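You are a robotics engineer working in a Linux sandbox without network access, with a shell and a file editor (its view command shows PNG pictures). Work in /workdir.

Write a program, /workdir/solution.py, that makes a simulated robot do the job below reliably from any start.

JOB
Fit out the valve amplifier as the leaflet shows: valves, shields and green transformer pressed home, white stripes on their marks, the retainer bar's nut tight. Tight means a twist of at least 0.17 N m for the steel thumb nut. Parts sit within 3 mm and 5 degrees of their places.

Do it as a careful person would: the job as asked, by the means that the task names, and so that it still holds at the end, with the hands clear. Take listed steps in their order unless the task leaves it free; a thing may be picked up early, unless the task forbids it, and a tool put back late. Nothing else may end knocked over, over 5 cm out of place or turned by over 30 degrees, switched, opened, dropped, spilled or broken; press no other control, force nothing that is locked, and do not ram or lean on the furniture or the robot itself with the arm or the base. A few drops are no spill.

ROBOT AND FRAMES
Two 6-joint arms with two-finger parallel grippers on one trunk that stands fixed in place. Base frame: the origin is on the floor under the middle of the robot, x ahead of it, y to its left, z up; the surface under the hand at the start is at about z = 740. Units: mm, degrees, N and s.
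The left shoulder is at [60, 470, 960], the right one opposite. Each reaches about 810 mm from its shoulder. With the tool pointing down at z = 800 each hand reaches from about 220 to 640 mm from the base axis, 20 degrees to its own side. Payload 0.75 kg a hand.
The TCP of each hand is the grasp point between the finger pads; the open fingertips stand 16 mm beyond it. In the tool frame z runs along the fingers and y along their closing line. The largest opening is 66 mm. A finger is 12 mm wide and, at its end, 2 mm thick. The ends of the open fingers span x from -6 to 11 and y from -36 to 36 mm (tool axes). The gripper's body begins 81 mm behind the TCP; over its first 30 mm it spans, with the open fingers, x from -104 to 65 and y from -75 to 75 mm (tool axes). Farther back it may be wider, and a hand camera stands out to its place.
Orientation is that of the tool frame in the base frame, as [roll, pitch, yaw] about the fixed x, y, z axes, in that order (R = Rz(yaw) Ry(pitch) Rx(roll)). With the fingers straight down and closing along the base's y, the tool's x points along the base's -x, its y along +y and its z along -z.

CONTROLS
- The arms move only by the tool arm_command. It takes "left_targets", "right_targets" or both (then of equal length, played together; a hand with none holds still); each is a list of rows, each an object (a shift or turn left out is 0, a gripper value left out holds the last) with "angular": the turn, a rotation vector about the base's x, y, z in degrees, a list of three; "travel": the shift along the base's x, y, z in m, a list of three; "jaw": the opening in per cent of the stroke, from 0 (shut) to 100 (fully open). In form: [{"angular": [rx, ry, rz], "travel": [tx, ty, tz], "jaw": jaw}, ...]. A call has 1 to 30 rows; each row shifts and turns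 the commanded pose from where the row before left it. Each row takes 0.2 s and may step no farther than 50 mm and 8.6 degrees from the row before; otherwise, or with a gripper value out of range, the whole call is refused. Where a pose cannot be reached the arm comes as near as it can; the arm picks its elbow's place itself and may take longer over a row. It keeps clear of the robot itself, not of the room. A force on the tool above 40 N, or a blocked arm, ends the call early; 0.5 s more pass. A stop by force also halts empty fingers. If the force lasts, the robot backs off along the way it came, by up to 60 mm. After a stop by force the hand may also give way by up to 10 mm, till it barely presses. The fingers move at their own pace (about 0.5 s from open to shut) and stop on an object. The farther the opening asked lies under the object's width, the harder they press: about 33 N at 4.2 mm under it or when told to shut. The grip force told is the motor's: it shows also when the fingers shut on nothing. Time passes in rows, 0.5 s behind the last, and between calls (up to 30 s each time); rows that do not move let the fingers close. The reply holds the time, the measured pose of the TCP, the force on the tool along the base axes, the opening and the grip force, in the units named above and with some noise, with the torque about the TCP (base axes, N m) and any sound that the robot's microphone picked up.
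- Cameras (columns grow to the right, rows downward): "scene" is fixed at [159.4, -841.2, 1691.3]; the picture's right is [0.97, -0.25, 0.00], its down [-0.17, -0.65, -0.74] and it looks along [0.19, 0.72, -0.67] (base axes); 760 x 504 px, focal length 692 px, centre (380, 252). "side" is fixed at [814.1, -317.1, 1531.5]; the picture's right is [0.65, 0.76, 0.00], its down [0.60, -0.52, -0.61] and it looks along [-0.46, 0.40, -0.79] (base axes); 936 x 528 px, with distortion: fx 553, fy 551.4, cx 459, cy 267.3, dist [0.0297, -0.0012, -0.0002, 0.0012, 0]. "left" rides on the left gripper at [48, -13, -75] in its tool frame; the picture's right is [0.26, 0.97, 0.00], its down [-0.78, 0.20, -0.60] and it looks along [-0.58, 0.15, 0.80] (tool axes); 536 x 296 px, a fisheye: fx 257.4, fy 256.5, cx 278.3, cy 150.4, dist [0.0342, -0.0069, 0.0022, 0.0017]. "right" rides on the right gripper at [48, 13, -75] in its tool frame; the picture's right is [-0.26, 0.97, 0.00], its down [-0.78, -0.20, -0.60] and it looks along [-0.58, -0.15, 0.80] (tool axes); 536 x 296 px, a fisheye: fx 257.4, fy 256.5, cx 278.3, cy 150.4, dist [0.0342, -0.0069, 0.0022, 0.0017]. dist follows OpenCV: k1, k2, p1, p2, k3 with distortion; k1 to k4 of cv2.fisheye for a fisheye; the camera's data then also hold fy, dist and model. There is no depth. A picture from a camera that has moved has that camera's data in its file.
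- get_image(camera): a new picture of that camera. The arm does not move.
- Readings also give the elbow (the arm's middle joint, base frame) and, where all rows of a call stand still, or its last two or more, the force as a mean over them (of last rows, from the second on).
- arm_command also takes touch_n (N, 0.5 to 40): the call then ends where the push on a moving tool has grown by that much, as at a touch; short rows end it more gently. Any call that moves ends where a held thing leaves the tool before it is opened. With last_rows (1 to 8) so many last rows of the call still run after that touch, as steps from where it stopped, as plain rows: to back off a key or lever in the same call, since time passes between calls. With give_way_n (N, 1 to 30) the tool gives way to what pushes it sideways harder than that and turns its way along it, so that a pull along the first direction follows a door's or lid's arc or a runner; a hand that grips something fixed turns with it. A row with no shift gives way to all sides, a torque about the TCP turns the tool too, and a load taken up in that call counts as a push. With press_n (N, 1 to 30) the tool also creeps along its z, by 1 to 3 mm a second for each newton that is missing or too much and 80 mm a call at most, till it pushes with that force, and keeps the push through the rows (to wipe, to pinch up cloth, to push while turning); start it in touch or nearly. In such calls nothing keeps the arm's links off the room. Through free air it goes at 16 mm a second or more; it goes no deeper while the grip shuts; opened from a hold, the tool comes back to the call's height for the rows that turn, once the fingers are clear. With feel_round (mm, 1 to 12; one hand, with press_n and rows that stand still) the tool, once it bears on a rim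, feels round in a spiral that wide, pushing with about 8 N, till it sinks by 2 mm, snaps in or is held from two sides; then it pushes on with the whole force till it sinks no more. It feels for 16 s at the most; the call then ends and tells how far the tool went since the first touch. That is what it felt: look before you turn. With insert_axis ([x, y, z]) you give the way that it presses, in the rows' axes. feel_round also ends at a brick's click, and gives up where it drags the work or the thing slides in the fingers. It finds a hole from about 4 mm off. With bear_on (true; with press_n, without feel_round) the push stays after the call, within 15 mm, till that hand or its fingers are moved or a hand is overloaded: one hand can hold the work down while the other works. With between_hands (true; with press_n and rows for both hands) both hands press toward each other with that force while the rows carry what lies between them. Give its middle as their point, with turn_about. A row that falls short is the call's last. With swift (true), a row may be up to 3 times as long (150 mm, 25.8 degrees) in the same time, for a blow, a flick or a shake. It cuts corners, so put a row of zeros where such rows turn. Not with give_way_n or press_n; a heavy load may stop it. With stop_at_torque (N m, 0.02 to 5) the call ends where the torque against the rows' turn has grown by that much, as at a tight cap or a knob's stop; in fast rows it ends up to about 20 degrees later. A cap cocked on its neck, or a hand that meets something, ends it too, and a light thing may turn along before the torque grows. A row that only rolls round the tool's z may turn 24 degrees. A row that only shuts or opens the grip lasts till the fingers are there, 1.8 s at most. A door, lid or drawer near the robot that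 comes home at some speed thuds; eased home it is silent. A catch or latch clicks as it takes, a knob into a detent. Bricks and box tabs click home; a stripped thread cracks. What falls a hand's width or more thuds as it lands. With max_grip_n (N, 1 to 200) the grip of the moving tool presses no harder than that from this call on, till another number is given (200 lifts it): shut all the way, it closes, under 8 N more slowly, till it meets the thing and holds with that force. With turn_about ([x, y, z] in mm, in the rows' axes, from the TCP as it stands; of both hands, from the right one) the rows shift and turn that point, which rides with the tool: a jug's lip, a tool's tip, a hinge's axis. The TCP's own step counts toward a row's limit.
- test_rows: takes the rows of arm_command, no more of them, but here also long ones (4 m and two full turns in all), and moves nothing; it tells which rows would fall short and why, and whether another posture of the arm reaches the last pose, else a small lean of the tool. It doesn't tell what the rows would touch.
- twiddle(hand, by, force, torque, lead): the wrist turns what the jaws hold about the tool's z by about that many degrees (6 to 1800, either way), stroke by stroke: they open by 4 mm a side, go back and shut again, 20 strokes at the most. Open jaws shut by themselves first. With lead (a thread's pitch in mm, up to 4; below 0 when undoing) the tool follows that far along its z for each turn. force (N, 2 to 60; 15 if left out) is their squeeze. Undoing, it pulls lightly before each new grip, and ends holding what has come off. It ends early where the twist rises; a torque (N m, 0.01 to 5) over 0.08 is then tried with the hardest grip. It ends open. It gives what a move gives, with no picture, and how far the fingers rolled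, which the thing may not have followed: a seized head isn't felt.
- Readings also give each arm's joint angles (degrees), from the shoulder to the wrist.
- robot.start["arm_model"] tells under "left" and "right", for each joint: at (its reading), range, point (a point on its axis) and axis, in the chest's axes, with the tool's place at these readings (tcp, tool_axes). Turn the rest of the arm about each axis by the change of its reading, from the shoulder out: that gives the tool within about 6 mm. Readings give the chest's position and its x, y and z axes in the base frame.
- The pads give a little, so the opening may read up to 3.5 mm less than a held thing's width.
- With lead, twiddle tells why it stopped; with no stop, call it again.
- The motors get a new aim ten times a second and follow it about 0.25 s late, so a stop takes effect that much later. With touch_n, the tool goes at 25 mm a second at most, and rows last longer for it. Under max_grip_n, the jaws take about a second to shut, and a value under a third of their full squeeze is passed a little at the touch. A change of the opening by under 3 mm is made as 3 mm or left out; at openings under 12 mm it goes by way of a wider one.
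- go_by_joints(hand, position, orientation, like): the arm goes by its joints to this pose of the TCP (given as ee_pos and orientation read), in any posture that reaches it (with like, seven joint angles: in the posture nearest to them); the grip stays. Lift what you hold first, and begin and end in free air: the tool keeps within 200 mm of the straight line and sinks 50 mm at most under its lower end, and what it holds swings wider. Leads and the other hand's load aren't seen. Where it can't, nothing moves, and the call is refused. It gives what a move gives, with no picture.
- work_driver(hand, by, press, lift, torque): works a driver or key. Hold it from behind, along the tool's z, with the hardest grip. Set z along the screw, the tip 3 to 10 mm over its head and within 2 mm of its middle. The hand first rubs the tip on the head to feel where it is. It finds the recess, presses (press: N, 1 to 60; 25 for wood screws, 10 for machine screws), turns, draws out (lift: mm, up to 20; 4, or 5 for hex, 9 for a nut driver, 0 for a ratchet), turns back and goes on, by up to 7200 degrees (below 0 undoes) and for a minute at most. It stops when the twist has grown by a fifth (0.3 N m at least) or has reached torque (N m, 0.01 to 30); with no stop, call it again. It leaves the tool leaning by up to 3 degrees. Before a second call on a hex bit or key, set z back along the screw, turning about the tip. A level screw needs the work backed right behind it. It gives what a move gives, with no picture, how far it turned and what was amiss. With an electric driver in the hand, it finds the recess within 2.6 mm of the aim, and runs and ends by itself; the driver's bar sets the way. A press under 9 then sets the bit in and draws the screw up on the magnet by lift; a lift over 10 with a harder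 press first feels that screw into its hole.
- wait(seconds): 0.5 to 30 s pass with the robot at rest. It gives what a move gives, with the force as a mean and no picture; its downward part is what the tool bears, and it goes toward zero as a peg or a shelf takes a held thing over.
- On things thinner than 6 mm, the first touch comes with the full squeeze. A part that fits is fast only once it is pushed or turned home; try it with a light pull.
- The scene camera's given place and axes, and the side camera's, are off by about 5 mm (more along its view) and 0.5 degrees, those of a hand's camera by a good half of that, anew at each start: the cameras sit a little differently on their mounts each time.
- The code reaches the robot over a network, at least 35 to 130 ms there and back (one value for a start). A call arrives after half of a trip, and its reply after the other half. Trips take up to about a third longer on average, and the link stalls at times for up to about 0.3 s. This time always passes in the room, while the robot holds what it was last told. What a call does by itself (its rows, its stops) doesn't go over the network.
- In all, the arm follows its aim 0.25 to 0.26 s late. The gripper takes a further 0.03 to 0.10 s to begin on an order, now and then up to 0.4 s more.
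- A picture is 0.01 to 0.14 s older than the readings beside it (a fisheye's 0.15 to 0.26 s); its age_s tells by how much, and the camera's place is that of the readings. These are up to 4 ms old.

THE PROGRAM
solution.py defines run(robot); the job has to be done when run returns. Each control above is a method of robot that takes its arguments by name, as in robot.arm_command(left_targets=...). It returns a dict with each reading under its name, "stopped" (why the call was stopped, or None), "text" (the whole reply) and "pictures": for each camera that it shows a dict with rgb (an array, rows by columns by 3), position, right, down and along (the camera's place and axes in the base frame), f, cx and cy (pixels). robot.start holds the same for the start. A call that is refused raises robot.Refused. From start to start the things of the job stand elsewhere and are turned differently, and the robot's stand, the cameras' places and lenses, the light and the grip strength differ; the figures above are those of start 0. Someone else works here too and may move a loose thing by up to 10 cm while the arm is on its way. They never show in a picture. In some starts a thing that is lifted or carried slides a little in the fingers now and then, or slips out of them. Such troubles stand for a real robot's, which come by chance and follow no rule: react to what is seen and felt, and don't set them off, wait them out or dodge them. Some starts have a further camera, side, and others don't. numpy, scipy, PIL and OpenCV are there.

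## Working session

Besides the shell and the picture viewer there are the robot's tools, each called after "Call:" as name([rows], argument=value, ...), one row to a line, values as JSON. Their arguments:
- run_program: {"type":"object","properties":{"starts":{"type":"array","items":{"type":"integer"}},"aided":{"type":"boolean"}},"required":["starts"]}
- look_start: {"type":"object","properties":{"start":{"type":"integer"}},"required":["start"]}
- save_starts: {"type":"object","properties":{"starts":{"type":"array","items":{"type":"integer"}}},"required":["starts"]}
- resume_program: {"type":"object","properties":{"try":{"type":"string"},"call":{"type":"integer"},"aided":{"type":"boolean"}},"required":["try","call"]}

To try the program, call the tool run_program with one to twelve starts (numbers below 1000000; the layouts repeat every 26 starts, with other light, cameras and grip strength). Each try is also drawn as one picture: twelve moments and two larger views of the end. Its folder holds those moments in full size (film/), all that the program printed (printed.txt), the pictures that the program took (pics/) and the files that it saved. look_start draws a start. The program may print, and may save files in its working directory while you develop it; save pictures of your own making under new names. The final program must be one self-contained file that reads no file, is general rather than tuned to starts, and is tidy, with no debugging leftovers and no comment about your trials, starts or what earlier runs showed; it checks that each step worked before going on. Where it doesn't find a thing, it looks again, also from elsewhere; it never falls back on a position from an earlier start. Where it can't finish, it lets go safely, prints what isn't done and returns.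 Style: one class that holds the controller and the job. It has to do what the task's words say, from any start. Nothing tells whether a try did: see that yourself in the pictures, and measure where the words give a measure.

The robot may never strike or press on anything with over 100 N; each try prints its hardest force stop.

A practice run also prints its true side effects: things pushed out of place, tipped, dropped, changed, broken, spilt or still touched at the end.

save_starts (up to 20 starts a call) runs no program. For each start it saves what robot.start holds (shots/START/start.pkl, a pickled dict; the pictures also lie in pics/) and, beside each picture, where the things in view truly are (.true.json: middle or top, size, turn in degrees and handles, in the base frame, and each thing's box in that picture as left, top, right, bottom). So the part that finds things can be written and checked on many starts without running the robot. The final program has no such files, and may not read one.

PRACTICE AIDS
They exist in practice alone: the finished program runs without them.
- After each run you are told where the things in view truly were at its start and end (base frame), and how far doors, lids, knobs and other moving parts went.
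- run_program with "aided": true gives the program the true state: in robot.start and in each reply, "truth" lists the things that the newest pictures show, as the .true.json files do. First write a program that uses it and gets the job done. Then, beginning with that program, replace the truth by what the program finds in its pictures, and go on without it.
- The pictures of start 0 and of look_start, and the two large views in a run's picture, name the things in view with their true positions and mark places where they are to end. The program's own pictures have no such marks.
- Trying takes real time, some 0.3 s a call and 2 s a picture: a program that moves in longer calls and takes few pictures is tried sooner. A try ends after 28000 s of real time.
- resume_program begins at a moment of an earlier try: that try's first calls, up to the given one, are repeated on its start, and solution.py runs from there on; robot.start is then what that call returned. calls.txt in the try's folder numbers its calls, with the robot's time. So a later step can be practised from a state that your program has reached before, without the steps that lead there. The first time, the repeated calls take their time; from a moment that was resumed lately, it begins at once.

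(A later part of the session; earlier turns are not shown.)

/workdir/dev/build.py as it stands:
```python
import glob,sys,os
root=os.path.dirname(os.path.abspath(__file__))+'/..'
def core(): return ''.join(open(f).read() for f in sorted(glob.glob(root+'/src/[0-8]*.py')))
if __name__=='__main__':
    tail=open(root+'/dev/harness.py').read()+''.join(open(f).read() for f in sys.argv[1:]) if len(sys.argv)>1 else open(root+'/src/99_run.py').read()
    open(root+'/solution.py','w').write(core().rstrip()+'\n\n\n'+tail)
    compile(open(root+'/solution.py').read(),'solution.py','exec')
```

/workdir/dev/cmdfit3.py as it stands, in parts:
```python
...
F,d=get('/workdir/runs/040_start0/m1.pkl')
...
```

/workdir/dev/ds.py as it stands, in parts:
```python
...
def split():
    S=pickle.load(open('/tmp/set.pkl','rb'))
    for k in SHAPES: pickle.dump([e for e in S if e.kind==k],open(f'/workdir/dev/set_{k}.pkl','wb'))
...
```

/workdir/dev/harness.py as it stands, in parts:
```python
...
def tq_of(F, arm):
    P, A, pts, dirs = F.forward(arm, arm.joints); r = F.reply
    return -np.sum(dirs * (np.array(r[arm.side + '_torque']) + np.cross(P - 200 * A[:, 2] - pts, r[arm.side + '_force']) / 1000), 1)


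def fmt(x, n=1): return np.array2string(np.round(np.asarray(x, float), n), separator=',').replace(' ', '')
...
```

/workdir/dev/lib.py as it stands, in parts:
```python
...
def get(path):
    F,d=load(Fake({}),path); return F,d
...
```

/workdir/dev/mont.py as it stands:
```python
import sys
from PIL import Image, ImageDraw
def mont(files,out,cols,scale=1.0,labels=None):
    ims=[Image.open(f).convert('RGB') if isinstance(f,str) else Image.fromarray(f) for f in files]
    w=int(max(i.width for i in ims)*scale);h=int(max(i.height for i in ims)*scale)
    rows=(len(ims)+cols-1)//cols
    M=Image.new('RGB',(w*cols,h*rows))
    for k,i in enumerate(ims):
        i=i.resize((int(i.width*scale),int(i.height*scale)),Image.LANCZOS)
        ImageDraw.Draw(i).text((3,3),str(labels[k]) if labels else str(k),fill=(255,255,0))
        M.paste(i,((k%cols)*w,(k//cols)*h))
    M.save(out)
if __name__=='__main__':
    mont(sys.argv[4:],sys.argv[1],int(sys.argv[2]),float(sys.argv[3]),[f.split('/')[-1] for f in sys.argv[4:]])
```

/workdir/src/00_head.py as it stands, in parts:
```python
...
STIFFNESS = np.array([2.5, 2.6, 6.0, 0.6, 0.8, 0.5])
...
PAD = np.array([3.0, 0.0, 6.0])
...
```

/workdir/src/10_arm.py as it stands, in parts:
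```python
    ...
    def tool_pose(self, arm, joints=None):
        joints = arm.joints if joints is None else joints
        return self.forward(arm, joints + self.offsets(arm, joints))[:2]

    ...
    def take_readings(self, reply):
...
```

```bash
cd /workdir/dev; export PYTHONPATH=$PYTHONPATH:.; cat > t45.py <<'E'
from lib import *
import re
run=sys.argv[1]; a,b=int(sys.argv[2]),int(sys.argv[3])
D=[(n,int(c)) for n,c in re.findall(r'dump (\S+) call (\d+)',open(f'/workdir/runs/{run}/printed.txt').read())]
name=next(n for n,c in D if c>=b); F,d=get(f'/workdir/runs/{run}/{name}.pkl')
for n,name,kw,r in d['log']:
    if n>b or n<a or name!='arm_command': continue
    side='left' if 'left_targets' in kw else 'right'; arm=F.arms[side]; F.take_readings(r); rows=kw[side+'_targets']
    P,A=F.tool_pose(arm)
    print(n,side[0],'%2d'%len(rows),'cmd',fmt(sum(np.array(x['travel'])*1000 for x in rows)),fmt(sum(np.array(x.get('angular',[0,0,0])) for x in rows)),'pad',fmt(P+A@PAD),'j',fmt(arm.joints),'F',fmt(r[side+'_force']),'mean',r.get(side+'_mean force'),'T',fmt(r[side+'_torque'],2),'tq/k',fmt(tq_of(F,arm)/STIFFNESS,2),'gap',arm.gap,(r['stopped'] or '')[:60],*[l[:200] for l in r['text'].split('\n') if 'heard' in l or 'short' in l or 'posture' in l])
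E
python3 t45.py 052_start28 770 776; python3 t45.py 052_start28 865 873;  python3 t45.py 052_start48 708 713; python3 t45.py 052_start48 739 745
```

```text
770 l  3 cmd [-0.4,0.3,-4.7] [0.3,0.4,0.] pad [478.1,118.8,911.3] j [40.6,38.1,60.1,-1.6,74.5,-21.7] F [-2.3,3.5,9.] mean [-3.47, 4.39, 7.68] T [0.18,0.59,-0.09] tq/k [0.21,1.86,0.32,-0.39,-0.7,0.14] gap 23.9 
771 l  3 cmd [-1.6,1.3,-3.1] [0.5,0.6,0.] pad [478.1,118.9,911.3] j [40.6,38.,60.1,-1.7,74.4,-21.6] F [-7.1,7.1,8.3] mean [-7.92, 7.94, 7.37] T [-0.09,-0.01,-0.03] tq/k [0.15,2.32,0.35,-0.09,0.08,0.04] gap 23.9 
772 l 26 cmd [-1.6,2.7,9.] [8.9,-1.7,-139.6] pad [478.1,118.4,911.2] j [40.,47.9,42.,0.,93.6,-161.8] F [-20.3,18.3,-4.8] mean [-20.54, 17.38, -4.92] T [-0.23,-0.13,0.05] tq/k [0.24,0.7,-0.2,-0.15,0.31,-0.09] gap 23.0 
773 l  2 cmd [-11.3,8.3,1.8] [1.9,3.5,0.5] pad [476.6,118.8,911.1] j [39.9,47.9,42.1,0.4,93.9,-162.1] F [-5.5,4.7,-4.] mean None T [0.28,0.18,0.02] tq/k [0.03,-0.55,-0.25,0.17,-0.4,-0.06] gap 22.8 stopped in row 2 (left hand): the force on the tool passed i
774 l  2 cmd [0.,0.,0.] [0.,0.,0.] pad [476.6,118.8,911.1] j [39.9,47.8,42.4,0.4,93.7,-162.1] F [-2.3,1.4,-0.9] mean [-0.78, 0.39, -1.02] T [0.03,-0.12,0.03] tq/k [-0.08,-0.01,-0.03,0.17,0.09,-0.07] gap 39.7 
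775 l  3 cmd [-0.2,0.2,15.7] [0.5,0.5,0.3] pad [477.4,118.5,934.2] j [39.9,48.3,37.,0.4,98.5,-162.] F [-19.9,16.9,-5.] mean None T [-0.24,-0.16,-0.04] tq/k [0.03,0.83,-0.1,-0.14,0.35,0.09] gap 39.7 
776 l  1 cmd [0.,0.,0.] [0.,0.,0.] pad [477.6,118.6,934.5] j [39.9,48.7,36.1,0.3,99.2,-161.8] F [-20.7,17.9,-5.1] mean [-20.06, 17.63, -5.39] T [-0.28,-0.18,-0.03] tq/k [0.09,0.91,-0.08,-0.17,0.4,0.08] gap 47.9 
865 l  5 cmd [1.3,0.1,-13.4] [-0.8,-0.3,0.2] pad [479.4,117.3,916.4] j [40.4,37.7,59.8,-1.2,74.2,-12.8] F [1.6,-1.5,4.4] mean [2.53, -2.74, 4.72] T [0.28,0.15,0.] tq/k [-0.02,0.64,0.18,0.19,-0.37,0.05] gap 47.9 
866 l  3 cmd [-1.1,0.8,-4.2] [0.7,-0.3,-0.4] pad [478.5,118.9,910.5] j [40.7,37.7,60.9,-2.1,73.5,-12.8] F [3.4,-1.6,4.3] mean [3.32, -1.88, 4.73] T [0.15,0.29,0.03] tq/k [0.22,0.53,0.19,-0.13,-0.4,-0.06] gap 47.9 
867 l  3 cmd [0.,0.,0.] [0.,0.,0.] pad [478.1,118.6,910.2] j [40.8,37.6,61.1,-2.2,73.2,-12.7] F [-4.8,4.3,2.4] mean [0.74, -0.17, 5.49] T [-0.4,-0.07,-0.05] tq/k [0.01,0.99,0.12,-0.41,0.4,0.] gap 24.3 
868 l 28 cmd [-1.8,1.9,-0.8] [11.,-0.8,-149.6] pad [479.2,117.9,909.8] j [40.,46.5,44.8,-0.2,90.8,-163.7] F [-16.1,13.6,-0.5] mean [-17.13, 13.47, -0.04] T [-0.39,-0.2,0.07] tq/k [0.04,1.31,0.02,-0.29,0.5,-0.13] gap 24.1 
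869 l 30 cmd [3.4,0.1,18.9] [15.3,-5.1,-175.3] pad [478.,118.5,909.4] j [40.6,46.6,44.8,-1.7,91.2,-175.1] F [6.4,-4.5,4.5] mean None T [-0.15,-0.02,0.04] tq/k [0.18,0.55,0.25,-0.17,0.14,-0.08] gap 23.0  left hand out of reach, approached as far as the arm can: row 3 (row 3: joint 6 at its end (1 is at the shoulder); short by 2.0 mm and 5.0 degrees)
870 l 13 cmd [-1.,-1.4,-17.1] [6.6,0.1,-64.] pad [477.9,118.6,909.4] j [40.7,46.6,44.8,-2.,91.2,-175.1] F [-6.3,6.8,0.] mean None T [-0.46,-0.18,0.] tq/k [0.23,0.72,0.06,-0.39,0.55,-0.01] gap 23.0  left hand out of reach, approached as far as the arm can: row 1 (row 1: joint 6 at its end (1 is at the shoulder); short by 1.0 mm and 6.0 degrees)
871 l 30 cmd [-39.,34.2,7.2] [27.5,-7.5,-212.7] pad [477.9,118.5,909.3] j [40.8,46.6,44.7,-2.3,91.2,-175.3] F [8.8,-6.,4.7] mean None T [-0.04,0.23,0.04] tq/k [0.29,0.32,0.22,-0.3,-0.19,-0.05] gap 23.0  left hand out of reach, approached as far as the arm can: row 1 (row 1: joint 6 at its end (1 is at the shoulder); short by 3.0 mm and 8.0 degrees)
872 l 29 cmd [0.3,-2.5,-17.4] [15.2,-2.,-156.9] pad [477.9,118.5,909.3] j [41.,46.7,44.7,-2.7,91.3,-175.3] F [-2.3,5.1,0.9] mean None T [-0.44,-0.07,-0.02] tq/k [0.52,0.63,0.1,-0.48,0.43,0.03] gap 22.8  left hand out of reach, approached as far as the arm can: row 1 (row 1: joint 6 at its end (1 is at the shoulder); short by 2.0 mm and 6.0 degrees)
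873 l 30 cmd [-36.1,31.9,8.2] [26.9,-7.1,-213.1] pad [477.9,118.4,909.2] j [41.1,46.6,44.8,-3.1,91.1,-175.2] F [16.1,-8.6,7.5] mean None T [-0.07,0.35,0.07] tq/k [0.95,0.47,0.36,-0.47,-0.28,-0.09] gap 22.8  left hand out of reach, approached as far as the arm can: row 1 (row 1: joint 6 at its end (1 is at the shoulder); short by 3.0 mm and 8.0 degrees)
708 l  5 cmd [2.2,-1.6,3.2] [-2.6,-2.2,0.2] pad [489.,125.2,915.5] j [36.4,39.4,56.4,5.2,83.2,7.7] F [19.8,-14.6,1.6] mean [19.04, -14.1, 1.38] T [0.21,0.26,-0.04] tq/k [-0.02,-1.34,0.15,0.03,-0.42,0.02] gap 47.9 
709 l  3 cmd [0.,0.,0.] [0.,0.,0.] pad [489.2,126.,915.5] j [36.3,39.4,56.6,5.2,83.2,7.6] F [12.9,-9.2,-0.3] mean [14.79, -11.16, 0.24] T [0.12,0.05,0.] tq/k [0.05,-1.1,0.05,0.11,-0.14,-0.02] gap 23.3 
710 l 28 cmd [-4.1,-1.,-17.4] [-16.3,-5.9,-150.3] pad [489.2,125.5,915.1] j [35.,50.2,36.8,9.6,102.8,-143.6] F [-22.3,16.2,0.4] mean [-23.09, 16.72, 0.26] T [-0.35,-0.23,0.14] tq/k [0.17,1.95,0.16,-0.25,0.51,-0.09] gap 22.9 
711 l  2 cmd [-7.1,5.1,10.7] [0.7,1.8,-0.2] pad [488.9,125.8,914.8] j [34.9,50.1,37.1,9.8,102.7,-143.7] F [20.1,-13.5,9.2] mean None T [0.3,0.22,-0.02] tq/k [0.09,0.37,0.34,0.2,-0.44,-0.12] gap 22.9 stopped in row 2 (left hand): the force on the tool passed i
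712 l  2 cmd [0.,0.,0.] [0.,0.,0.] pad [489.6,126.1,914.9] j [34.9,50.2,36.8,9.5,102.8,-143.7] F [1.6,-0.2,0.] mean [5.8, -3.83, 2.03] T [-0.13,-0.04,0.03] tq/k [0.18,-0.05,0.01,-0.14,0.14,0.] gap 47.9 
713 l  3 cmd [0.2,0.5,14.1] [0.4,0.4,-0.4] pad [489.1,125.9,934.3] j [34.9,51.,31.6,9.7,107.2,-143.1] F [-20.6,14.2,-4.5] mean None T [-0.13,-0.31,0.06] tq/k [-0.01,0.89,-0.01,0.13,0.42,-0.04] gap 47.9 
739 l  2 cmd [-0.1,0.1,-22.4] [1.3,1.8,0.] pad [488.6,126.7,914.9] j [35.4,39.7,56.1,8.2,83.9,-29.5] F [-0.1,0.3,4.3] mean None T [0.13,0.31,-0.06] tq/k [0.02,0.78,0.16,-0.11,-0.42,0.02] gap 47.7 
740 l  3 cmd [0.,0.,0.] [0.,0.,0.] pad [488.8,126.9,914.1] j [35.4,39.8,56.1,8.1,84.,-29.5] F [9.,-7.,9.8] mean [7.29, -5.4, 8.76] T [0.22,0.29,-0.04] tq/k [-0.12,1.17,0.48,0.03,-0.46,-0.02] gap 22.9 
741 l 28 cmd [-1.5,2.,2.3] [-16.8,-7.3,-149.5] pad [490.4,125.1,913.6] j [35.7,51.,35.5,7.2,103.6,-175.1] F [-12.5,9.9,1.8] mean None T [0.,-0.23,0.05] tq/k [0.19,1.45,0.17,0.23,0.24,-0.1] gap 22.9  left hand out of reach, approached as far as the arm can: row 26 (row 26: joint 6 at its end (1 is at the shoulder); short by 1.0 mm and 3.0 degrees)
742 l 30 cmd [-1.9,3.4,13.9] [-16.5,-10.6,-169.7] pad [490.2,125.3,913.5] j [35.7,50.9,35.7,7.,103.5,-175.1] F [3.3,-1.,-0.7] mean None T [-0.39,-0.11,0.06] tq/k [0.28,-0.23,0.01,-0.41,0.4,0.05] gap 22.9  left hand out of reach, approached as far as the arm can: row 1 (row 1: joint 6 at its end (1 is at the shoulder); short by 9.0 mm and 2.0 degrees)
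743 l  2 cmd [-0.3,0.2,-7.7] [0.5,0.7,-0.] pad [490.3,125.1,913.7] j [35.8,51.,35.4,6.9,103.7,-175.1] F [-14.7,11.7,-2.4] mean None T [-0.38,-0.17,0.09] tq/k [0.24,0.77,-0.,-0.34,0.46,-0.02] gap 22.9 
744 l  2 cmd [0.,0.,0.] [0.,0.,0.] pad [489.2,124.,913.6] j [35.9,50.9,35.6,6.9,103.6,-175.1] F [-9.8,7.7,-1.7] mean [-11.08, 8.36, -1.67] T [-0.21,-0.22,0.05] tq/k [0.13,0.51,0.,-0.06,0.38,-0.01] gap 47.9 
745 l  3 cmd [0.3,0.6,20.6] [0.1,-0.1,-0.3] pad [488.5,124.5,933.5] j [36.,52.1,29.5,6.9,108.9,-174.9] F [-19.6,14.1,-4.5] mean None T [-0.23,-0.26,0.] tq/k [-0.02,0.82,0.01,-0.06,0.43,0.09] gap 47.9 
```

```bash
cd /workdir; f() { awk "/#$2 next_move/{p=1} p{print; if(/next_move/ && ++n>1) exit}" runs/052_start$1/printed.txt | grep -v "^dump\|settle" | cut -c1-190; echo; }; f 41 147; f 48 335; f 28 114
```

```text
  #147 next_move(0) ==== large (0.0, 41.0): large at [657.,-317.,740.] right merit 5.0 lean 45 head -50 h 74 aside None t 259
  #150 confirm(0) v6 score 0.94 moved [1.1,3.1,0.2] z 739.8 tilt [0.1,-0.1]
  #156 confirm(0) v7 score 1.02 moved [0.6,-1.1,-0.4] z 739.5 tilt [0.,0.4]
  #156 read_stripe(0) doubt 45.0 dir 22.9 true (-103.0, 0)
  #160 inspect(1) v8 share 0.71/0.66 change [0.,-0.9,0.9,0.3,-0.] gap 31.2
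  #162 inspect(1) v9 share 0.63/0.53 change [0.5,-0.7,-0.4,1.,-0.2] gap 31.2
  #162 sight_again(0) fit 0.53 share 0.91 n 86 off [-0.4,-0.9,-0.6] [-0.,0.2,-0.1] | true-est (tool x,y,z) [1.1,0.4,-1.7] tilt 21 est [-23.2,-0.3]
  #164 inspect(1) v10 share 0.44/0.56 change [0.1,-0.5,-0.9,0.5,-0.1] gap 31.2
  #164 sight_again(0) fit 0.56 share 0.91 n 116 off [-0.1,-0.7,-1.1] [0.2,0.3,0.1] | true-est (tool x,y,z) [2.4,-0.3,-1.1] tilt 3 est [0.1,-0.7]
  #166 aim_over(1) [0.8,-0.1,2.4]
  #168 touch_down(2) [0.3,-0.4,5.7]
  #181 seek(13) False [2.8,0.8,2.2]
  advance raised: the large valve did not go into its socket
large valve: the large valve did not go into its socket
  #183 inspect(1) v11 share 0.64/0.65 change [0.1,-0.3,-0.9,0.9,-0.1] gap 31.2
  #185 inspect(1) v0 share 0.50/0.50 change [0.3,-0.4,-0.3,1.1,-0.1] gap 31.2
  #185 sight_again(0) fit 0.50 share 0.90 n 83 off [-0.2,-0.8,-0.9] [-0.,0.3,0.] | true-est (tool x,y,z) [1.6,-0.,-2.4] tilt 21 est [-22.8,-0.6]
  #187 inspect(1) v1 share 0.59/0.39 change [0.1,-0.3,-1.,0.9,-0.] gap 31.2
  #187 sight_again(0) fit 0.39 share 0.86 n 106 off [0.3,-0.4,-1.7] [0.4,-0.3,0.3] | true-est (tool x,y,z) [2.9,-0.8,-1.9] tilt 3 est [-0.8,-0.6]
  #196 aim_over(5) [0.7,0.1,5.4]
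  #199 touch_down(3) [-0.5,0.7,6.3]
  #212 seek(13) False [2.3,0.5,2.9]
  advance raised: the large valve did not go into its socket
large valve: the large valve did not go into its socket
  #214 inspect(1) v2 share 0.59/0.64 change [0.1,-0.8,-1.4,0.1,-0.] gap 31.2
  #217 inspect(1) v0 share 0.46/0.57 change [-0.,1.6,-1.,0.2,0.] gap 31.2
  #222 touch_down(4) [0.9,2.6,12.2]
  #225 advance(11) state vaam:822/-174 smva:824
  #225 lookout(0) large right score 0.91
  #227 confirm(0) v0 score 1.10 moved [-1.,1.6,-0.2] z 739.7 tilt [0.7,-0.2]
  #227 read_stripe(0) doubt 2.8 dir 15.5 true (15.0, 0)
  #227 lookout(0) large right score 1.00
  #230 confirm(0) v1 score 0.80 moved [-5.3,3.5,-0.8] z 739.4 tilt [-0.2,-0.3]
  #230 read_stripe(0) doubt 45.0 dir 23.0 true (51.0, 0)
  #230 lookout(0) large right score 1.00
  #232 confirm(0) v2 score 0.84 moved [6.3,-1.,0.4] z 739.9 tilt [-0.1,-0.1]
  #232 read_stripe(0) doubt 2.5 dir 52.1 true (51.0, 0)
  #232 lookout(0) large right score 0.97
  #234 confirm(0) v3 score 0.78 moved [0.7,-0.4,0.1] z 740.0 tilt [-0.1,0.4]
  #234 read_stripe(0) doubt 2.5 dir 52.2 true (51.0, 0)
  #234 next_move(0) ==== large (0.0, 41.0): large at [525.,-166.,740.] right merit 6.6 lean 35 head -60 h 74 aside None t 387

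  #335 next_move(0) ==== large (0.0, 41.0): large at [469.,-96.,751.] left merit 8.8 lean 40 head -72 h 59 aside None t 512
  #338 confirm(0) v0 score 1.03 moved [0.9,-0.2,0.8] z 752.0 tilt [0.,0.4]
  #342 touch_down(1) [0.6,0.4,-1.]
  #347 confirm(0) v1 score 0.96 moved [0.1,-0.3,-0.5] z 751.5 tilt [-0.2,0.6]
  #347 read_stripe(0) doubt 1.7 dir 145.5 true (146.0, 0)
  #350 inspect(1) v2 share 0.78/0.48 change [0.2,-0.1,0.6,0.4,-0.] gap 31.3
  #352 inspect(1) v3 share 0.72/0.67 change [0.,0.1,1.2,-0.4,0.] gap 31.3
  #352 sight_again(0) fit 0.67 share 0.76 n 52 off [-0.1,-2.1,-2.6] [0.2,0.7,-0.1] | true-est (tool x,y,z) [1.9,1.2,-5.] tilt 37 est [33.3,4.7]
  #354 inspect(1) v4 share 0.45/0.48 change [-0.,-0.1,-1.6,0.6,-0.] gap 31.3
  #354 sight_again(0) fit 0.48 share 0.61 n 81 off [0.7,-1.9,-1.7] [-1.1,0.3,0.2] | true-est (tool x,y,z) [2.9,1.3,-2.] tilt 2 est [1.,-0.6]
  #358 aim_over(1) [1.5,-1.,5.5]
  #361 touch_down(3) [-0.3,-2.9,6.4]
  #374 seek(13) False [2.1,-0.7,2.8]
  advance raised: the large valve did not go into its socket
large valve: the large valve did not go into its socket
  #376 inspect(1) v5 share 0.49/0.49 change [0.1,-0.4,-1.2,-1.2,-0.1] gap 31.3
  #378 inspect(1) v0 share 0.49/0.70 change [-0.1,0.3,-1.,-0.3,-0.] gap 31.3
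  #378 sight_again(0) fit 0.70 share 0.73 n 87 off [1.5,-0.8,0.] [0.2,-0.6,0.7] | true-est (tool x,y,z) [2.4,-1.4,-0.4] tilt 22 est [22.9,2.7]
  #380 inspect(1) v1 share 0.43/0.56 change [0.1,-0.2,-1.5,0.2,-0.1] gap 31.3
  #380 sight_again(0) fit 0.56 share 0.59 n 113 off [0.8,-2.7,-2.9] [-1.8,-0.1,0.1] | true-est (tool x,y,z) [3.2,0.8,-2.3] tilt 2 est [1.7,-0.7]
  #388 aim_over(7) [0.9,-0.6,3.8]
  #390 touch_down(2) [-0.5,-1.4,7.5]
  #403 seek(13) False [1.5,0.,3.9]
  advance raised: the large valve did not go into its socket
large valve: the large valve did not go into its socket
  #405 inspect(1) v2 share 0.47/0.51 change [0.1,-0.4,-1.4,-0.3,-0.1] gap 31.3
  #407 inspect(1) v0 share 0.52/0.64 change [0.1,0.1,-1.7,-0.3,-0.1] gap 31.3
  #412 touch_down(4) [-1.5,-3.,11.8]
  #415 advance(10) state vaam:822/-90 lava:840/-92 smva:824 smva:824 smva:824 grtr:823/-90
  #415 lookout(0) large left score 1.00
  #417 confirm(0) v0 score 0.87 moved [0.6,-2.9,0.1] z 739.9 tilt [-0.2,0.2]
  #417 read_stripe(0) doubt 0.9 dir 143.0 true (144.0, 0)
  #417 next_move(0) ==== large (0.0, 41.0): large at [325.,239.,740.] left merit 10.2 lean 15 head -67 h 59 aside None t 618

  #114 next_move(0) ==== green (80.0, -41.0): green at [554.,169.,740.] left merit 8.8 lean -5 head -186 h 42 aside None t 196
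  #117 confirm(0) v1 score 1.14 moved [-0.9,-0.7,-0.] z 739.9 tilt [-0.1,0.]
  #123 confirm(0) v2 score 1.21 moved [-0.4,-1.9,-3.4] z 736.5 tilt [-0.3,0.]
  #123 read_stripe(0) doubt 1.6 dir 84.8 true (86.0, 0)
  #128 inspect(1) v3 share 0.96/0.96 change [-0.3,0.5,-1.5,-0.6,-0.] gap 31.9
  #130 inspect(1) v4 share 0.75/0.75 change [-0.2,0.9,-1.3,0.,-0.] gap 31.9
  #130 sight_again(0) fit 0.75 share 0.76 n 65 off [0.2,-0.1,-1.5] [-1.3,-0.8,0.] | true-est (tool x,y,z) [-1.3,-2.8,2.5] tilt 0 est [1.3,-0.1]
  #132 inspect(1) v5 share 0.86/0.86 change [-0.2,0.7,-1.2,-1.,-0.] gap 31.9
  #132 sight_again(0) fit 0.86 share 0.71 n 133 off [-0.3,0.1,-1.2] [-1.5,-0.6,0.1] | true-est (tool x,y,z) [-0.9,-2.9,4.3] tilt 1 est [1.,0.6]
  #141 aim_over(3) [0.6,-2.,6.3]
  #143 touch_down(2) [-2.7,-0.1,0.1]
  #145 touch_down(2) [0.2,-0.1,7.]
  advance raised: the green transformer did not go into its socket
green transformer: the green transformer did not go into its socket
  #147 inspect(1) v6 share 0.86/0.86 change [-0.2,0.8,-1.1,-0.5,-0.] gap 31.9
  #149 inspect(1) v0 share 0.93/0.93 change [-0.2,0.7,-1.4,-0.4,-0.] gap 31.9
  #149 sight_again(0) fit 0.93 share 0.76 n 74 off [-0.1,0.1,-1.5] [-1.7,0.1,-0.] | true-est (tool x,y,z) [-1.2,-1.8,4.8] tilt 0 est [2.1,-0.]
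  #151 inspect(1) v1 share 0.90/0.90 change [-0.2,0.8,-1.2,-0.9,-0.] gap 31.9
  #151 sight_again(0) fit 0.90 share 0.70 n 145 off [-0.4,0.2,-0.4] [-1.2,-0.9,0.2] | true-est (tool x,y,z) [-0.3,-3.4,4.2] tilt 2 est [-0.1,1.1]
  #156 aim_over(4) [1.1,-0.1,2.5]
  #158 touch_down(2) [-0.5,1.4,0.3]
  #160 touch_down(2) [0.1,-0.2,7.2]
  advance raised: the green transformer did not go into its socket
green transformer: the green transformer did not go into its socket
  #162 inspect(1) v2 share 0.86/0.86 change [-0.2,0.8,-1.1,-0.7,-0.] gap 31.9
  #164 inspect(1) v0 share 0.82/0.82 change [0.2,0.9,-0.1,-0.7,-0.1] gap 31.7
  #169 touch_down(4) [-2.5,0.4,9.6]
  #172 advance(10) state vaam:822/-89 lava:840/-89
  #172 lookout(0) green left score 1.00
  #174 confirm(0) v0 score 1.18 moved [-0.6,-0.4,2.3] z 739.8 tilt [0.1,-0.1]
  #174 read_stripe(0) doubt 1.0 dir -121.9 true (-121.0, 0)
  #174 next_move(0) ==== green (80.0, -41.0): green at [268.,257.,740.] left merit 10.0 lean -0 head 28 h 54 aside None t 280
```

```bash
cd /workdir; f() { awk "/#$2 next_move/{p=1} p{print; if(/next_move/ && ++n>1) exit}" runs/052_start$1/printed.txt | grep -v "^dump\|settle" | cut -c1-190; echo; }; f 51 374; f 51 442; f 62 246; f 62 633; f 28 690
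```

```text
  #374 next_move(0) ==== small (-26.0, -41.0): small at [326.,-185.,739.] right merit 8.6 lean 30 head 4 h 43 aside None t 573
  #377 confirm(0) v0 score 0.90 moved [-3.1,-0.1,1.2] z 740.0 tilt [0.3,0.2]
  #382 confirm(0) v1 score 0.90 moved [1.,-1.2,0.2] z 740.2 tilt [0.2,0.3]
  #385 inspect(1) v2 share 0.69/0.69 change [-0.,-0.2,-0.,0.4,-0.] gap 19.4
  #387 inspect(1) v3 share 0.71/0.71 change [-0.1,0.,0.1,-0.8,0.] gap 19.4
  #387 sight_again(0) fit 0.71 share 0.67 n 96 off [0.9,0.2,1.1] [-0.5,-0.4,-0.2] | true-est (tool x,y,z) [-1.9,1.6,0.8] tilt 1 est [0.4,-1.]
  #389 inspect(1) v4 share 0.68/0.68 change [-0.1,-0.3,0.4,-0.1,0.] gap 19.4
  #389 sight_again(0) fit 0.68 share 0.69 n 191 off [1.1,0.3,1.2] [-0.5,-0.5,0.] | true-est (tool x,y,z) [-2.1,0.9,1.4] tilt 1 est [0.2,1.]
  #397 aim_over(4) [2.3,2.4,11.2]
  #402 touch_down(5) [-2.2,0.8,3.3]
  #415 seek(13) False [2.8,-0.5,-0.6]
  advance raised: the small valve did not go into its socket
small valve: the small valve did not go into its socket
  #417 inspect(1) v5 share 0.68/0.68 change [-0.,-0.5,-0.3,-0.6,-0.] gap 19.4
  #419 inspect(1) v0 share 0.68/0.68 change [-0.,-0.7,-0.1,-0.2,-0.1] gap 19.4
  #419 sight_again(0) fit 0.68 share 0.73 n 100 off [1.5,0.7,-0.4] [-0.1,-0.4,-0.2] | true-est (tool x,y,z) [-1.2,1.3,0.7] tilt 3 est [0.1,0.8]
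  #421 inspect(1) v1 share 0.67/0.67 change [0.1,-0.,-0.2,-0.3,-0.1] gap 19.4
  #421 sight_again(0) fit 0.67 share 0.71 n 207 off [1.3,0.8,-0.] [0.2,-0.5,0.] | true-est (tool x,y,z) [-1.8,0.7,1.4] tilt 3 est [-0.3,-0.1]
  #428 aim_over(5) [0.5,-0.6,1.6]
  #431 touch_down(3) [-0.4,0.4,-1.9]
  #433 touch_down(2) [0.1,0.2,0.9]
  #435 touch_down(2) [0.7,0.3,2.1]
   HEARD 439 ['heard: snap']
  #439 press(4) True [0.2,-1.5,-1.] turn 157.7 from 157.7
  #442 advance(25) state vaam:822/-95 lava:840/-95 smva:824 smva:824 grtr:823/-95
  #442 next_move(0) ==== small (-78.0, -41.0): small at [319.,-108.,740.] left merit 10.3 lean 25 head -36 h 43 aside None t 655

  #442 next_move(0) ==== small (-78.0, -41.0): small at [319.,-108.,740.] left merit 10.3 lean 25 head -36 h 43 aside None t 655
  #447 confirm(0) v0 score 1.03 moved [-0.3,-0.6,0.3] z 739.9 tilt [0.2,-0.4]
  #454 confirm(0) v1 score 0.77 moved [-1.3,3.1,-0.3] z 739.6 tilt [0.2,-0.6]
  #459 inspect(1) v2 share 0.68/0.75 change [0.,-0.1,-0.3,-0.,-0.] gap 19.4
  #461 inspect(1) v3 share 0.65/0.75 change [-0.,-0.3,-0.9,-0.5,-0.] gap 19.4
  #461 sight_again(0) fit 0.75 share 0.98 n 57 off [0.6,1.2,0.3] [0.4,-0.5,-0.] | true-est (tool x,y,z) [3.9,0.2,-1.3] tilt 1 est [-1.3,0.7]
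  #463 inspect(1) v4 share 0.70/0.76 change [0.,-0.6,-0.,0.1,0.] gap 19.4
  #463 sight_again(0) fit 0.76 share 0.83 n 115 off [0.7,1.1,0.6] [0.5,-1.,0.1] | true-est (tool x,y,z) [3.8,-0.4,-2.5] tilt 1 est [-0.2,0.1]
  #474 aim_over(9) [0.6,0.2,3.1]
  #476 touch_down(2) [0.4,0.1,6.6]
  #489 seek(13) False [-0.,-2.2,3.1]
  advance raised: the small valve did not go into its socket
small valve: the small valve did not go into its socket
  #491 inspect(1) v5 share 0.70/0.76 change [0.,-0.5,0.3,-0.6,-0.] gap 19.4
  #493 inspect(1) v0 share 0.64/0.71 change [0.,-0.7,-0.2,0.5,-0.] gap 19.4
  #493 sight_again(0) fit 0.71 share 0.95 n 91 off [0.6,1.2,0.1] [0.3,-0.2,0.] | true-est (tool x,y,z) [3.7,0.7,-1.9] tilt 1 est [0.3,-1.]
  #495 inspect(1) v1 share 0.69/0.70 change [-0.,-0.6,0.1,-0.2,0.] gap 19.4
  #495 sight_again(0) fit 0.70 share 0.80 n 149 off [0.6,1.3,0.2] [0.4,-0.6,0.1] | true-est (tool x,y,z) [3.7,0.,-2.8] tilt 1 est [-0.6,0.8]
  #499 aim_over(2) [0.9,-1.3,5.3]
  #502 touch_down(3) [-0.4,-1.8,7.]
  #515 seek(13) False [0.8,-0.7,3.6]
  advance raised: the small valve did not go into its socket
small valve: the small valve did not go into its socket
  #517 inspect(1) v2 share 0.71/0.71 change [-0.,-0.6,-0.3,0.8,0.] gap 19.4
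  #519 inspect(1) v0 share 0.71/0.81 change [0.1,-0.7,0.6,-0.6,-0.] gap 19.4
  #523 touch_down(3) [1.7,3.4,13.2]
  #526 advance(9) state vaam:822/-95 lava:840/-95 smva:824 smva:824 grtr:823/-95
  #526 next_move(0) ==== small (-78.0, -41.0): small at [307.,-26.,741.] left merit 10.5 lean 15 head -57 h 43 aside None t 762

  #246 next_move(0) ==== green (80.0, -41.0): green at [453.,-343.,752.] right merit 9.7 lean 35 head -19 h 54 aside None t 445
  #249 confirm(0) v2 score 0.93 moved [-1.,0.9,0.] z 751.9 tilt [-0.2,0.3]
  #254 confirm(0) v3 score 1.01 moved [0.6,-0.4,-0.9] z 750.9 tilt [-0.4,0.4]
  #254 read_stripe(0) doubt 2.7 dir -152.3 true (-152.0, 0)
  #257 inspect(1) v4 share 0.50/0.93 change [0.2,-0.4,0.3,-0.4,-0.1] gap 32.0 SLIP [-2.7,-1.4,3.6]
  #259 inspect(1) v5 share 0.72/0.75 change [-0.2,0.6,-0.8,0.4,0.] gap 32.0
  #259 sight_again(0) fit 0.75 share 0.74 n 120 off [-0.8,0.1,1.3] [0.3,0.2,-0.] | true-est (tool x,y,z) [-2.6,0.9,3.] tilt 4 est [-0.1,-0.2]
  #261 inspect(1) v6 share 0.96/0.96 change [-0.1,1.4,-1.1,-0.1,0.] gap 32.0
  #261 sight_again(0) fit 0.96 share 0.68 n 222 off [-0.8,-0.1,1.2] [0.,0.4,0.1] | true-est (tool x,y,z) [-2.5,0.5,3.1] tilt 4 est [-0.4,-0.2]
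  #266 aim_over(3) [0.9,0.9,7.1]
  #271 touch_down(5) [-1.2,2.,1.2]
  #284 seek(13) False [2.7,-1.5,-2.2]
  advance raised: the green transformer did not go into its socket
green transformer: the green transformer did not go into its socket
  #286 inspect(1) v7 share 0.97/0.86 change [0.2,1.,-0.,0.7,-0.] gap 32.0
  #288 inspect(1) v0 share 0.69/0.69 change [0.,0.7,-0.5,1.1,-0.] gap 32.0
  #288 sight_again(0) fit 0.69 share 0.76 n 127 off [-0.7,0.3,1.2] [0.2,-0.2,-0.2] | true-est (tool x,y,z) [-2.5,1.2,2.3] tilt 2 est [0.6,0.4]
  #290 inspect(1) v1 share 0.93/0.86 change [0.,1.6,-0.2,0.1,-0.] gap 32.0
  #290 sight_again(0) fit 0.86 share 0.68 n 224 off [-0.8,0.2,1.5] [0.1,0.1,-0.1] | true-est (tool x,y,z) [-2.6,0.9,2.9] tilt 2 est [-0.5,0.8]
  #296 aim_over(5) [1.1,0.9,6.5]
  #301 touch_down(5) [-0.5,1.6,1.4]
  #309 seek(8) True [2.4,1.2,-4.3]
  #311 touch_down(2) [0.6,0.7,-0.8]
  #312 inspect(1) v2 share 0.86/0.79 change [0.,1.,-0.6,-0.2,-0.] gap 32.0
  #312 read_stripe(0) doubt 2.9 dir -96.5 true (-95.0, 2)
  #313 swivel(1) -7.2 turn 0.2 off [0.4,-1.1,-0.7] Tz 0.00
  #314 inspect(1) v3 share 0.79/0.86 change [0.,1.,-0.2,0.,-0.] gap 32.0
  #314 read_stripe(0) doubt 2.9 dir -103.5 true (-102.0, 2)
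  #316 touch_down(2) [0.3,-0.7,1.6]
   HEARD 319 ['heard: snap']
  #319 press(3) True [-0.3,-1.4,-2.7] turn 0.2 from 0.3
  #322 lookout(0) green right score 1.04
  #324 sight_again(0) fit 0.86 share 0.62 n 184 off [0.2,2.,0.5] [0.4,0.1,0.4]
  #324 read_stripe(0) doubt 0.9 dir -103.1 true (-102.0, 0)
  #324 stripe_miss(2) 0.0 fit 0.85 true 1.0
  #324 advance(38) state vaam:822/-13 lava:840/-14 lava:840/-15 grtr:823/-12
  #324 next_move(0) ==== small (26.0, -41.0): small at [390.,-360.,740.] right merit 9.8 lean 20 head -194 h 35 aside None t 543

  #633 next_move(0) ==== bar (37.0, 41.0): bar at [392.,-157.,740.] left merit 2.6 lean 40 head -44 h 10 aside None t 975
  #638 confirm(0) v0 score 1.11 moved [0.1,0.,0.4] z 739.9 tilt [-0.2,0.3]
  #646 confirm(0) v1 score 1.21 moved [-2.,-0.4,1.5] z 741.5 tilt [0.3,0.]
  #652 inspect(1) v2 share 0.58/0.58 change [0.3,0.3,-0.,0.4,0.4] gap 32.7
  #654 inspect(1) v3 share 0.77/0.77 change [0.6,0.4,-0.2,-0.3,0.1] gap 32.7
  #654 sight_again(0) fit 0.77 share 0.64 n 125 off [-1.6,1.6,1.9] [0.9,0.3,0.2] | true-est (tool x,y,z) [-1.4,-0.6,1.6] tilt 1 est [-1.,1.8]
  #656 inspect(1) v4 share 0.69/0.69 change [0.2,0.3,0.1,0.3,0.7] gap 32.7
  #656 sight_again(0) fit 0.69 share 0.62 n 183 off [-1.7,1.5,1.9] [0.9,0.3,0.1] | true-est (tool x,y,z) [-1.3,-0.4,2.1] tilt 2 est [1.1,-0.8]
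  #658 aim_over(0) [-0.2,-0.1,3.8]
  #660 touch_down(2) [-0.8,-1.4,0.4]
  #662 touch_down(2) [0.7,-1.3,8.7]
  advance raised: the retainer bar did not go onto the post
retainer bar: the retainer bar did not go onto the post
  #664 inspect(1) v5 share 0.68/0.63 change [0.7,0.,0.7,0.4,0.2] gap 32.7
  #666 inspect(1) v0 share 0.75/0.75 change [0.6,0.1,-0.3,-0.5,-0.1] gap 32.7
  #666 sight_again(0) fit 0.75 share 0.65 n 126 off [-1.8,1.4,1.8] [0.9,0.2,0.3] | true-est (tool x,y,z) [-1.6,-1.2,1.8] tilt 0 est [-0.6,1.7]
  #668 inspect(1) v1 share 0.72/0.72 change [0.6,-0.,0.1,0.5,0.3] gap 32.7
  #668 sight_again(0) fit 0.72 share 0.64 n 183 off [-1.5,1.4,1.6] [0.9,0.3,0.2] | true-est (tool x,y,z) [-2.6,-0.5,2.4] tilt 1 est [0.3,-0.8]
  #672 aim_over(2) [0.7,-0.6,4.8]
  #676 touch_down(4) [-0.1,-0.8,0.5]
  #679 touch_down(3) [0.7,0.6,-4.3]
  #681 touch_down(2) [0.7,0.1,0.3]
  #684 advance(20) state vaam:822/-13 reba:888/167 lava:840/-14 lava:840/-15 smva:824 smva:824 smva:824 grtr:823/-12 vash:823 vash:823 vash:823
  #684 next_move(0) ==== nut (37.0, 41.0): nut at [473.,-175.,739.] right merit 2.7 lean 45 head -1 h 15 aside None t 1042

  #690 next_move(0) ==== bar (37.0, 41.0): bar at [310.,117.,749.] left merit 1.9 lean 5 head -61 h 11 aside None t 994
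  #693 confirm(0) v32 score 0.74 moved [-3.2,0.7,3.3] z 751.9 tilt [0.2,-0.4]
  #698 confirm(0) v33 score 0.64 moved [0.4,1.5,0.5] z 752.4 tilt [0.2,-0.5]
  #701 inspect(1) v34 share 0.31/0.56 change [0.,0.3,-0.1,0.,2.] gap 33.1 SLIP [2.7,1.4,-0.2]
  #703 inspect(1) v35 share 0.66/0.65 change [0.6,0.2,-0.5,-0.2,0.2] gap 33.1
  #703 sight_again(0) fit 0.65 share 0.55 n 83 off [-0.9,0.5,0.5] [0.1,0.6,-0.6] | true-est (tool x,y,z) [4.9,3.7,-2.2] tilt 11 est [11.9,-0.2]
  #705 inspect(1) v36 share 0.44/0.42 change [0.3,-0.3,-0.4,-0.3,0.2] gap 33.1
  #705 sight_again(0) fit 0.42 share 0.61 n 196 off [-0.5,-0.4,-1.2] [-0.3,0.1,-0.] | true-est (tool x,y,z) [5.3,0.5,-3.6] tilt 1 est [0.5,0.6]
  #708 aim_over(1) [0.2,0.,5.]
  #711 touch_down(3) [-0.6,0.3,5.7]
  #719 seek(8) True [1.8,0.1,0.4]
  #721 touch_down(2) [3.1,-1.9,12.2]
  advance raised: the retainer bar did not go onto the post
retainer bar: the retainer bar did not go onto the post
  #723 inspect(1) v37 share 0.35/0.61 change [0.6,0.3,0.7,-0.3,1.3] gap 32.9 SLIP [-4.1,-1.,0.4]
  #725 inspect(1) v0 share 0.82/0.57 change [2.,-0.1,-1.5,0.2,0.1] gap 32.9
  #725 sight_again(0) fit 0.57 share 0.56 n 83 off [-0.9,0.8,0.3] [0.2,0.2,-0.3] | true-est (tool x,y,z) [-0.4,2.,1.9] tilt 12 est [11.5,0.7]
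  #727 inspect(1) v1 share 0.83/0.57 change [1.6,-0.1,-1.1,0.4,0.3] gap 32.9
  #727 sight_again(0) fit 0.57 share 0.63 n 225 off [-0.2,-0.2,-1.] [-0.1,0.1,-0.4] | true-est (tool x,y,z) [1.2,-0.1,-0.3] tilt 0 est [0.6,0.5]
  #732 aim_over(4) [-0.2,0.5,2.7]
  #734 touch_down(2) [-1.6,-0.1,-1.9]
  #735 touch_down(1) [0.,0.7,0.2]
  #739 touch_down(4) [-0.5,0.7,1.3]
  #742 advance(19) state vaam:822/-89 reba:888/-90 lava:840/-91 lava:840/-89 smva:824 smva:824 smva:824 grtr:823/-90 vash:823 vash:823 vash:823
  #742 next_move(0) ==== nut (37.0, 41.0): nut at [295.,163.,741.] left merit 6.6 lean 5 head -142 h 17 aside None t 1064
```

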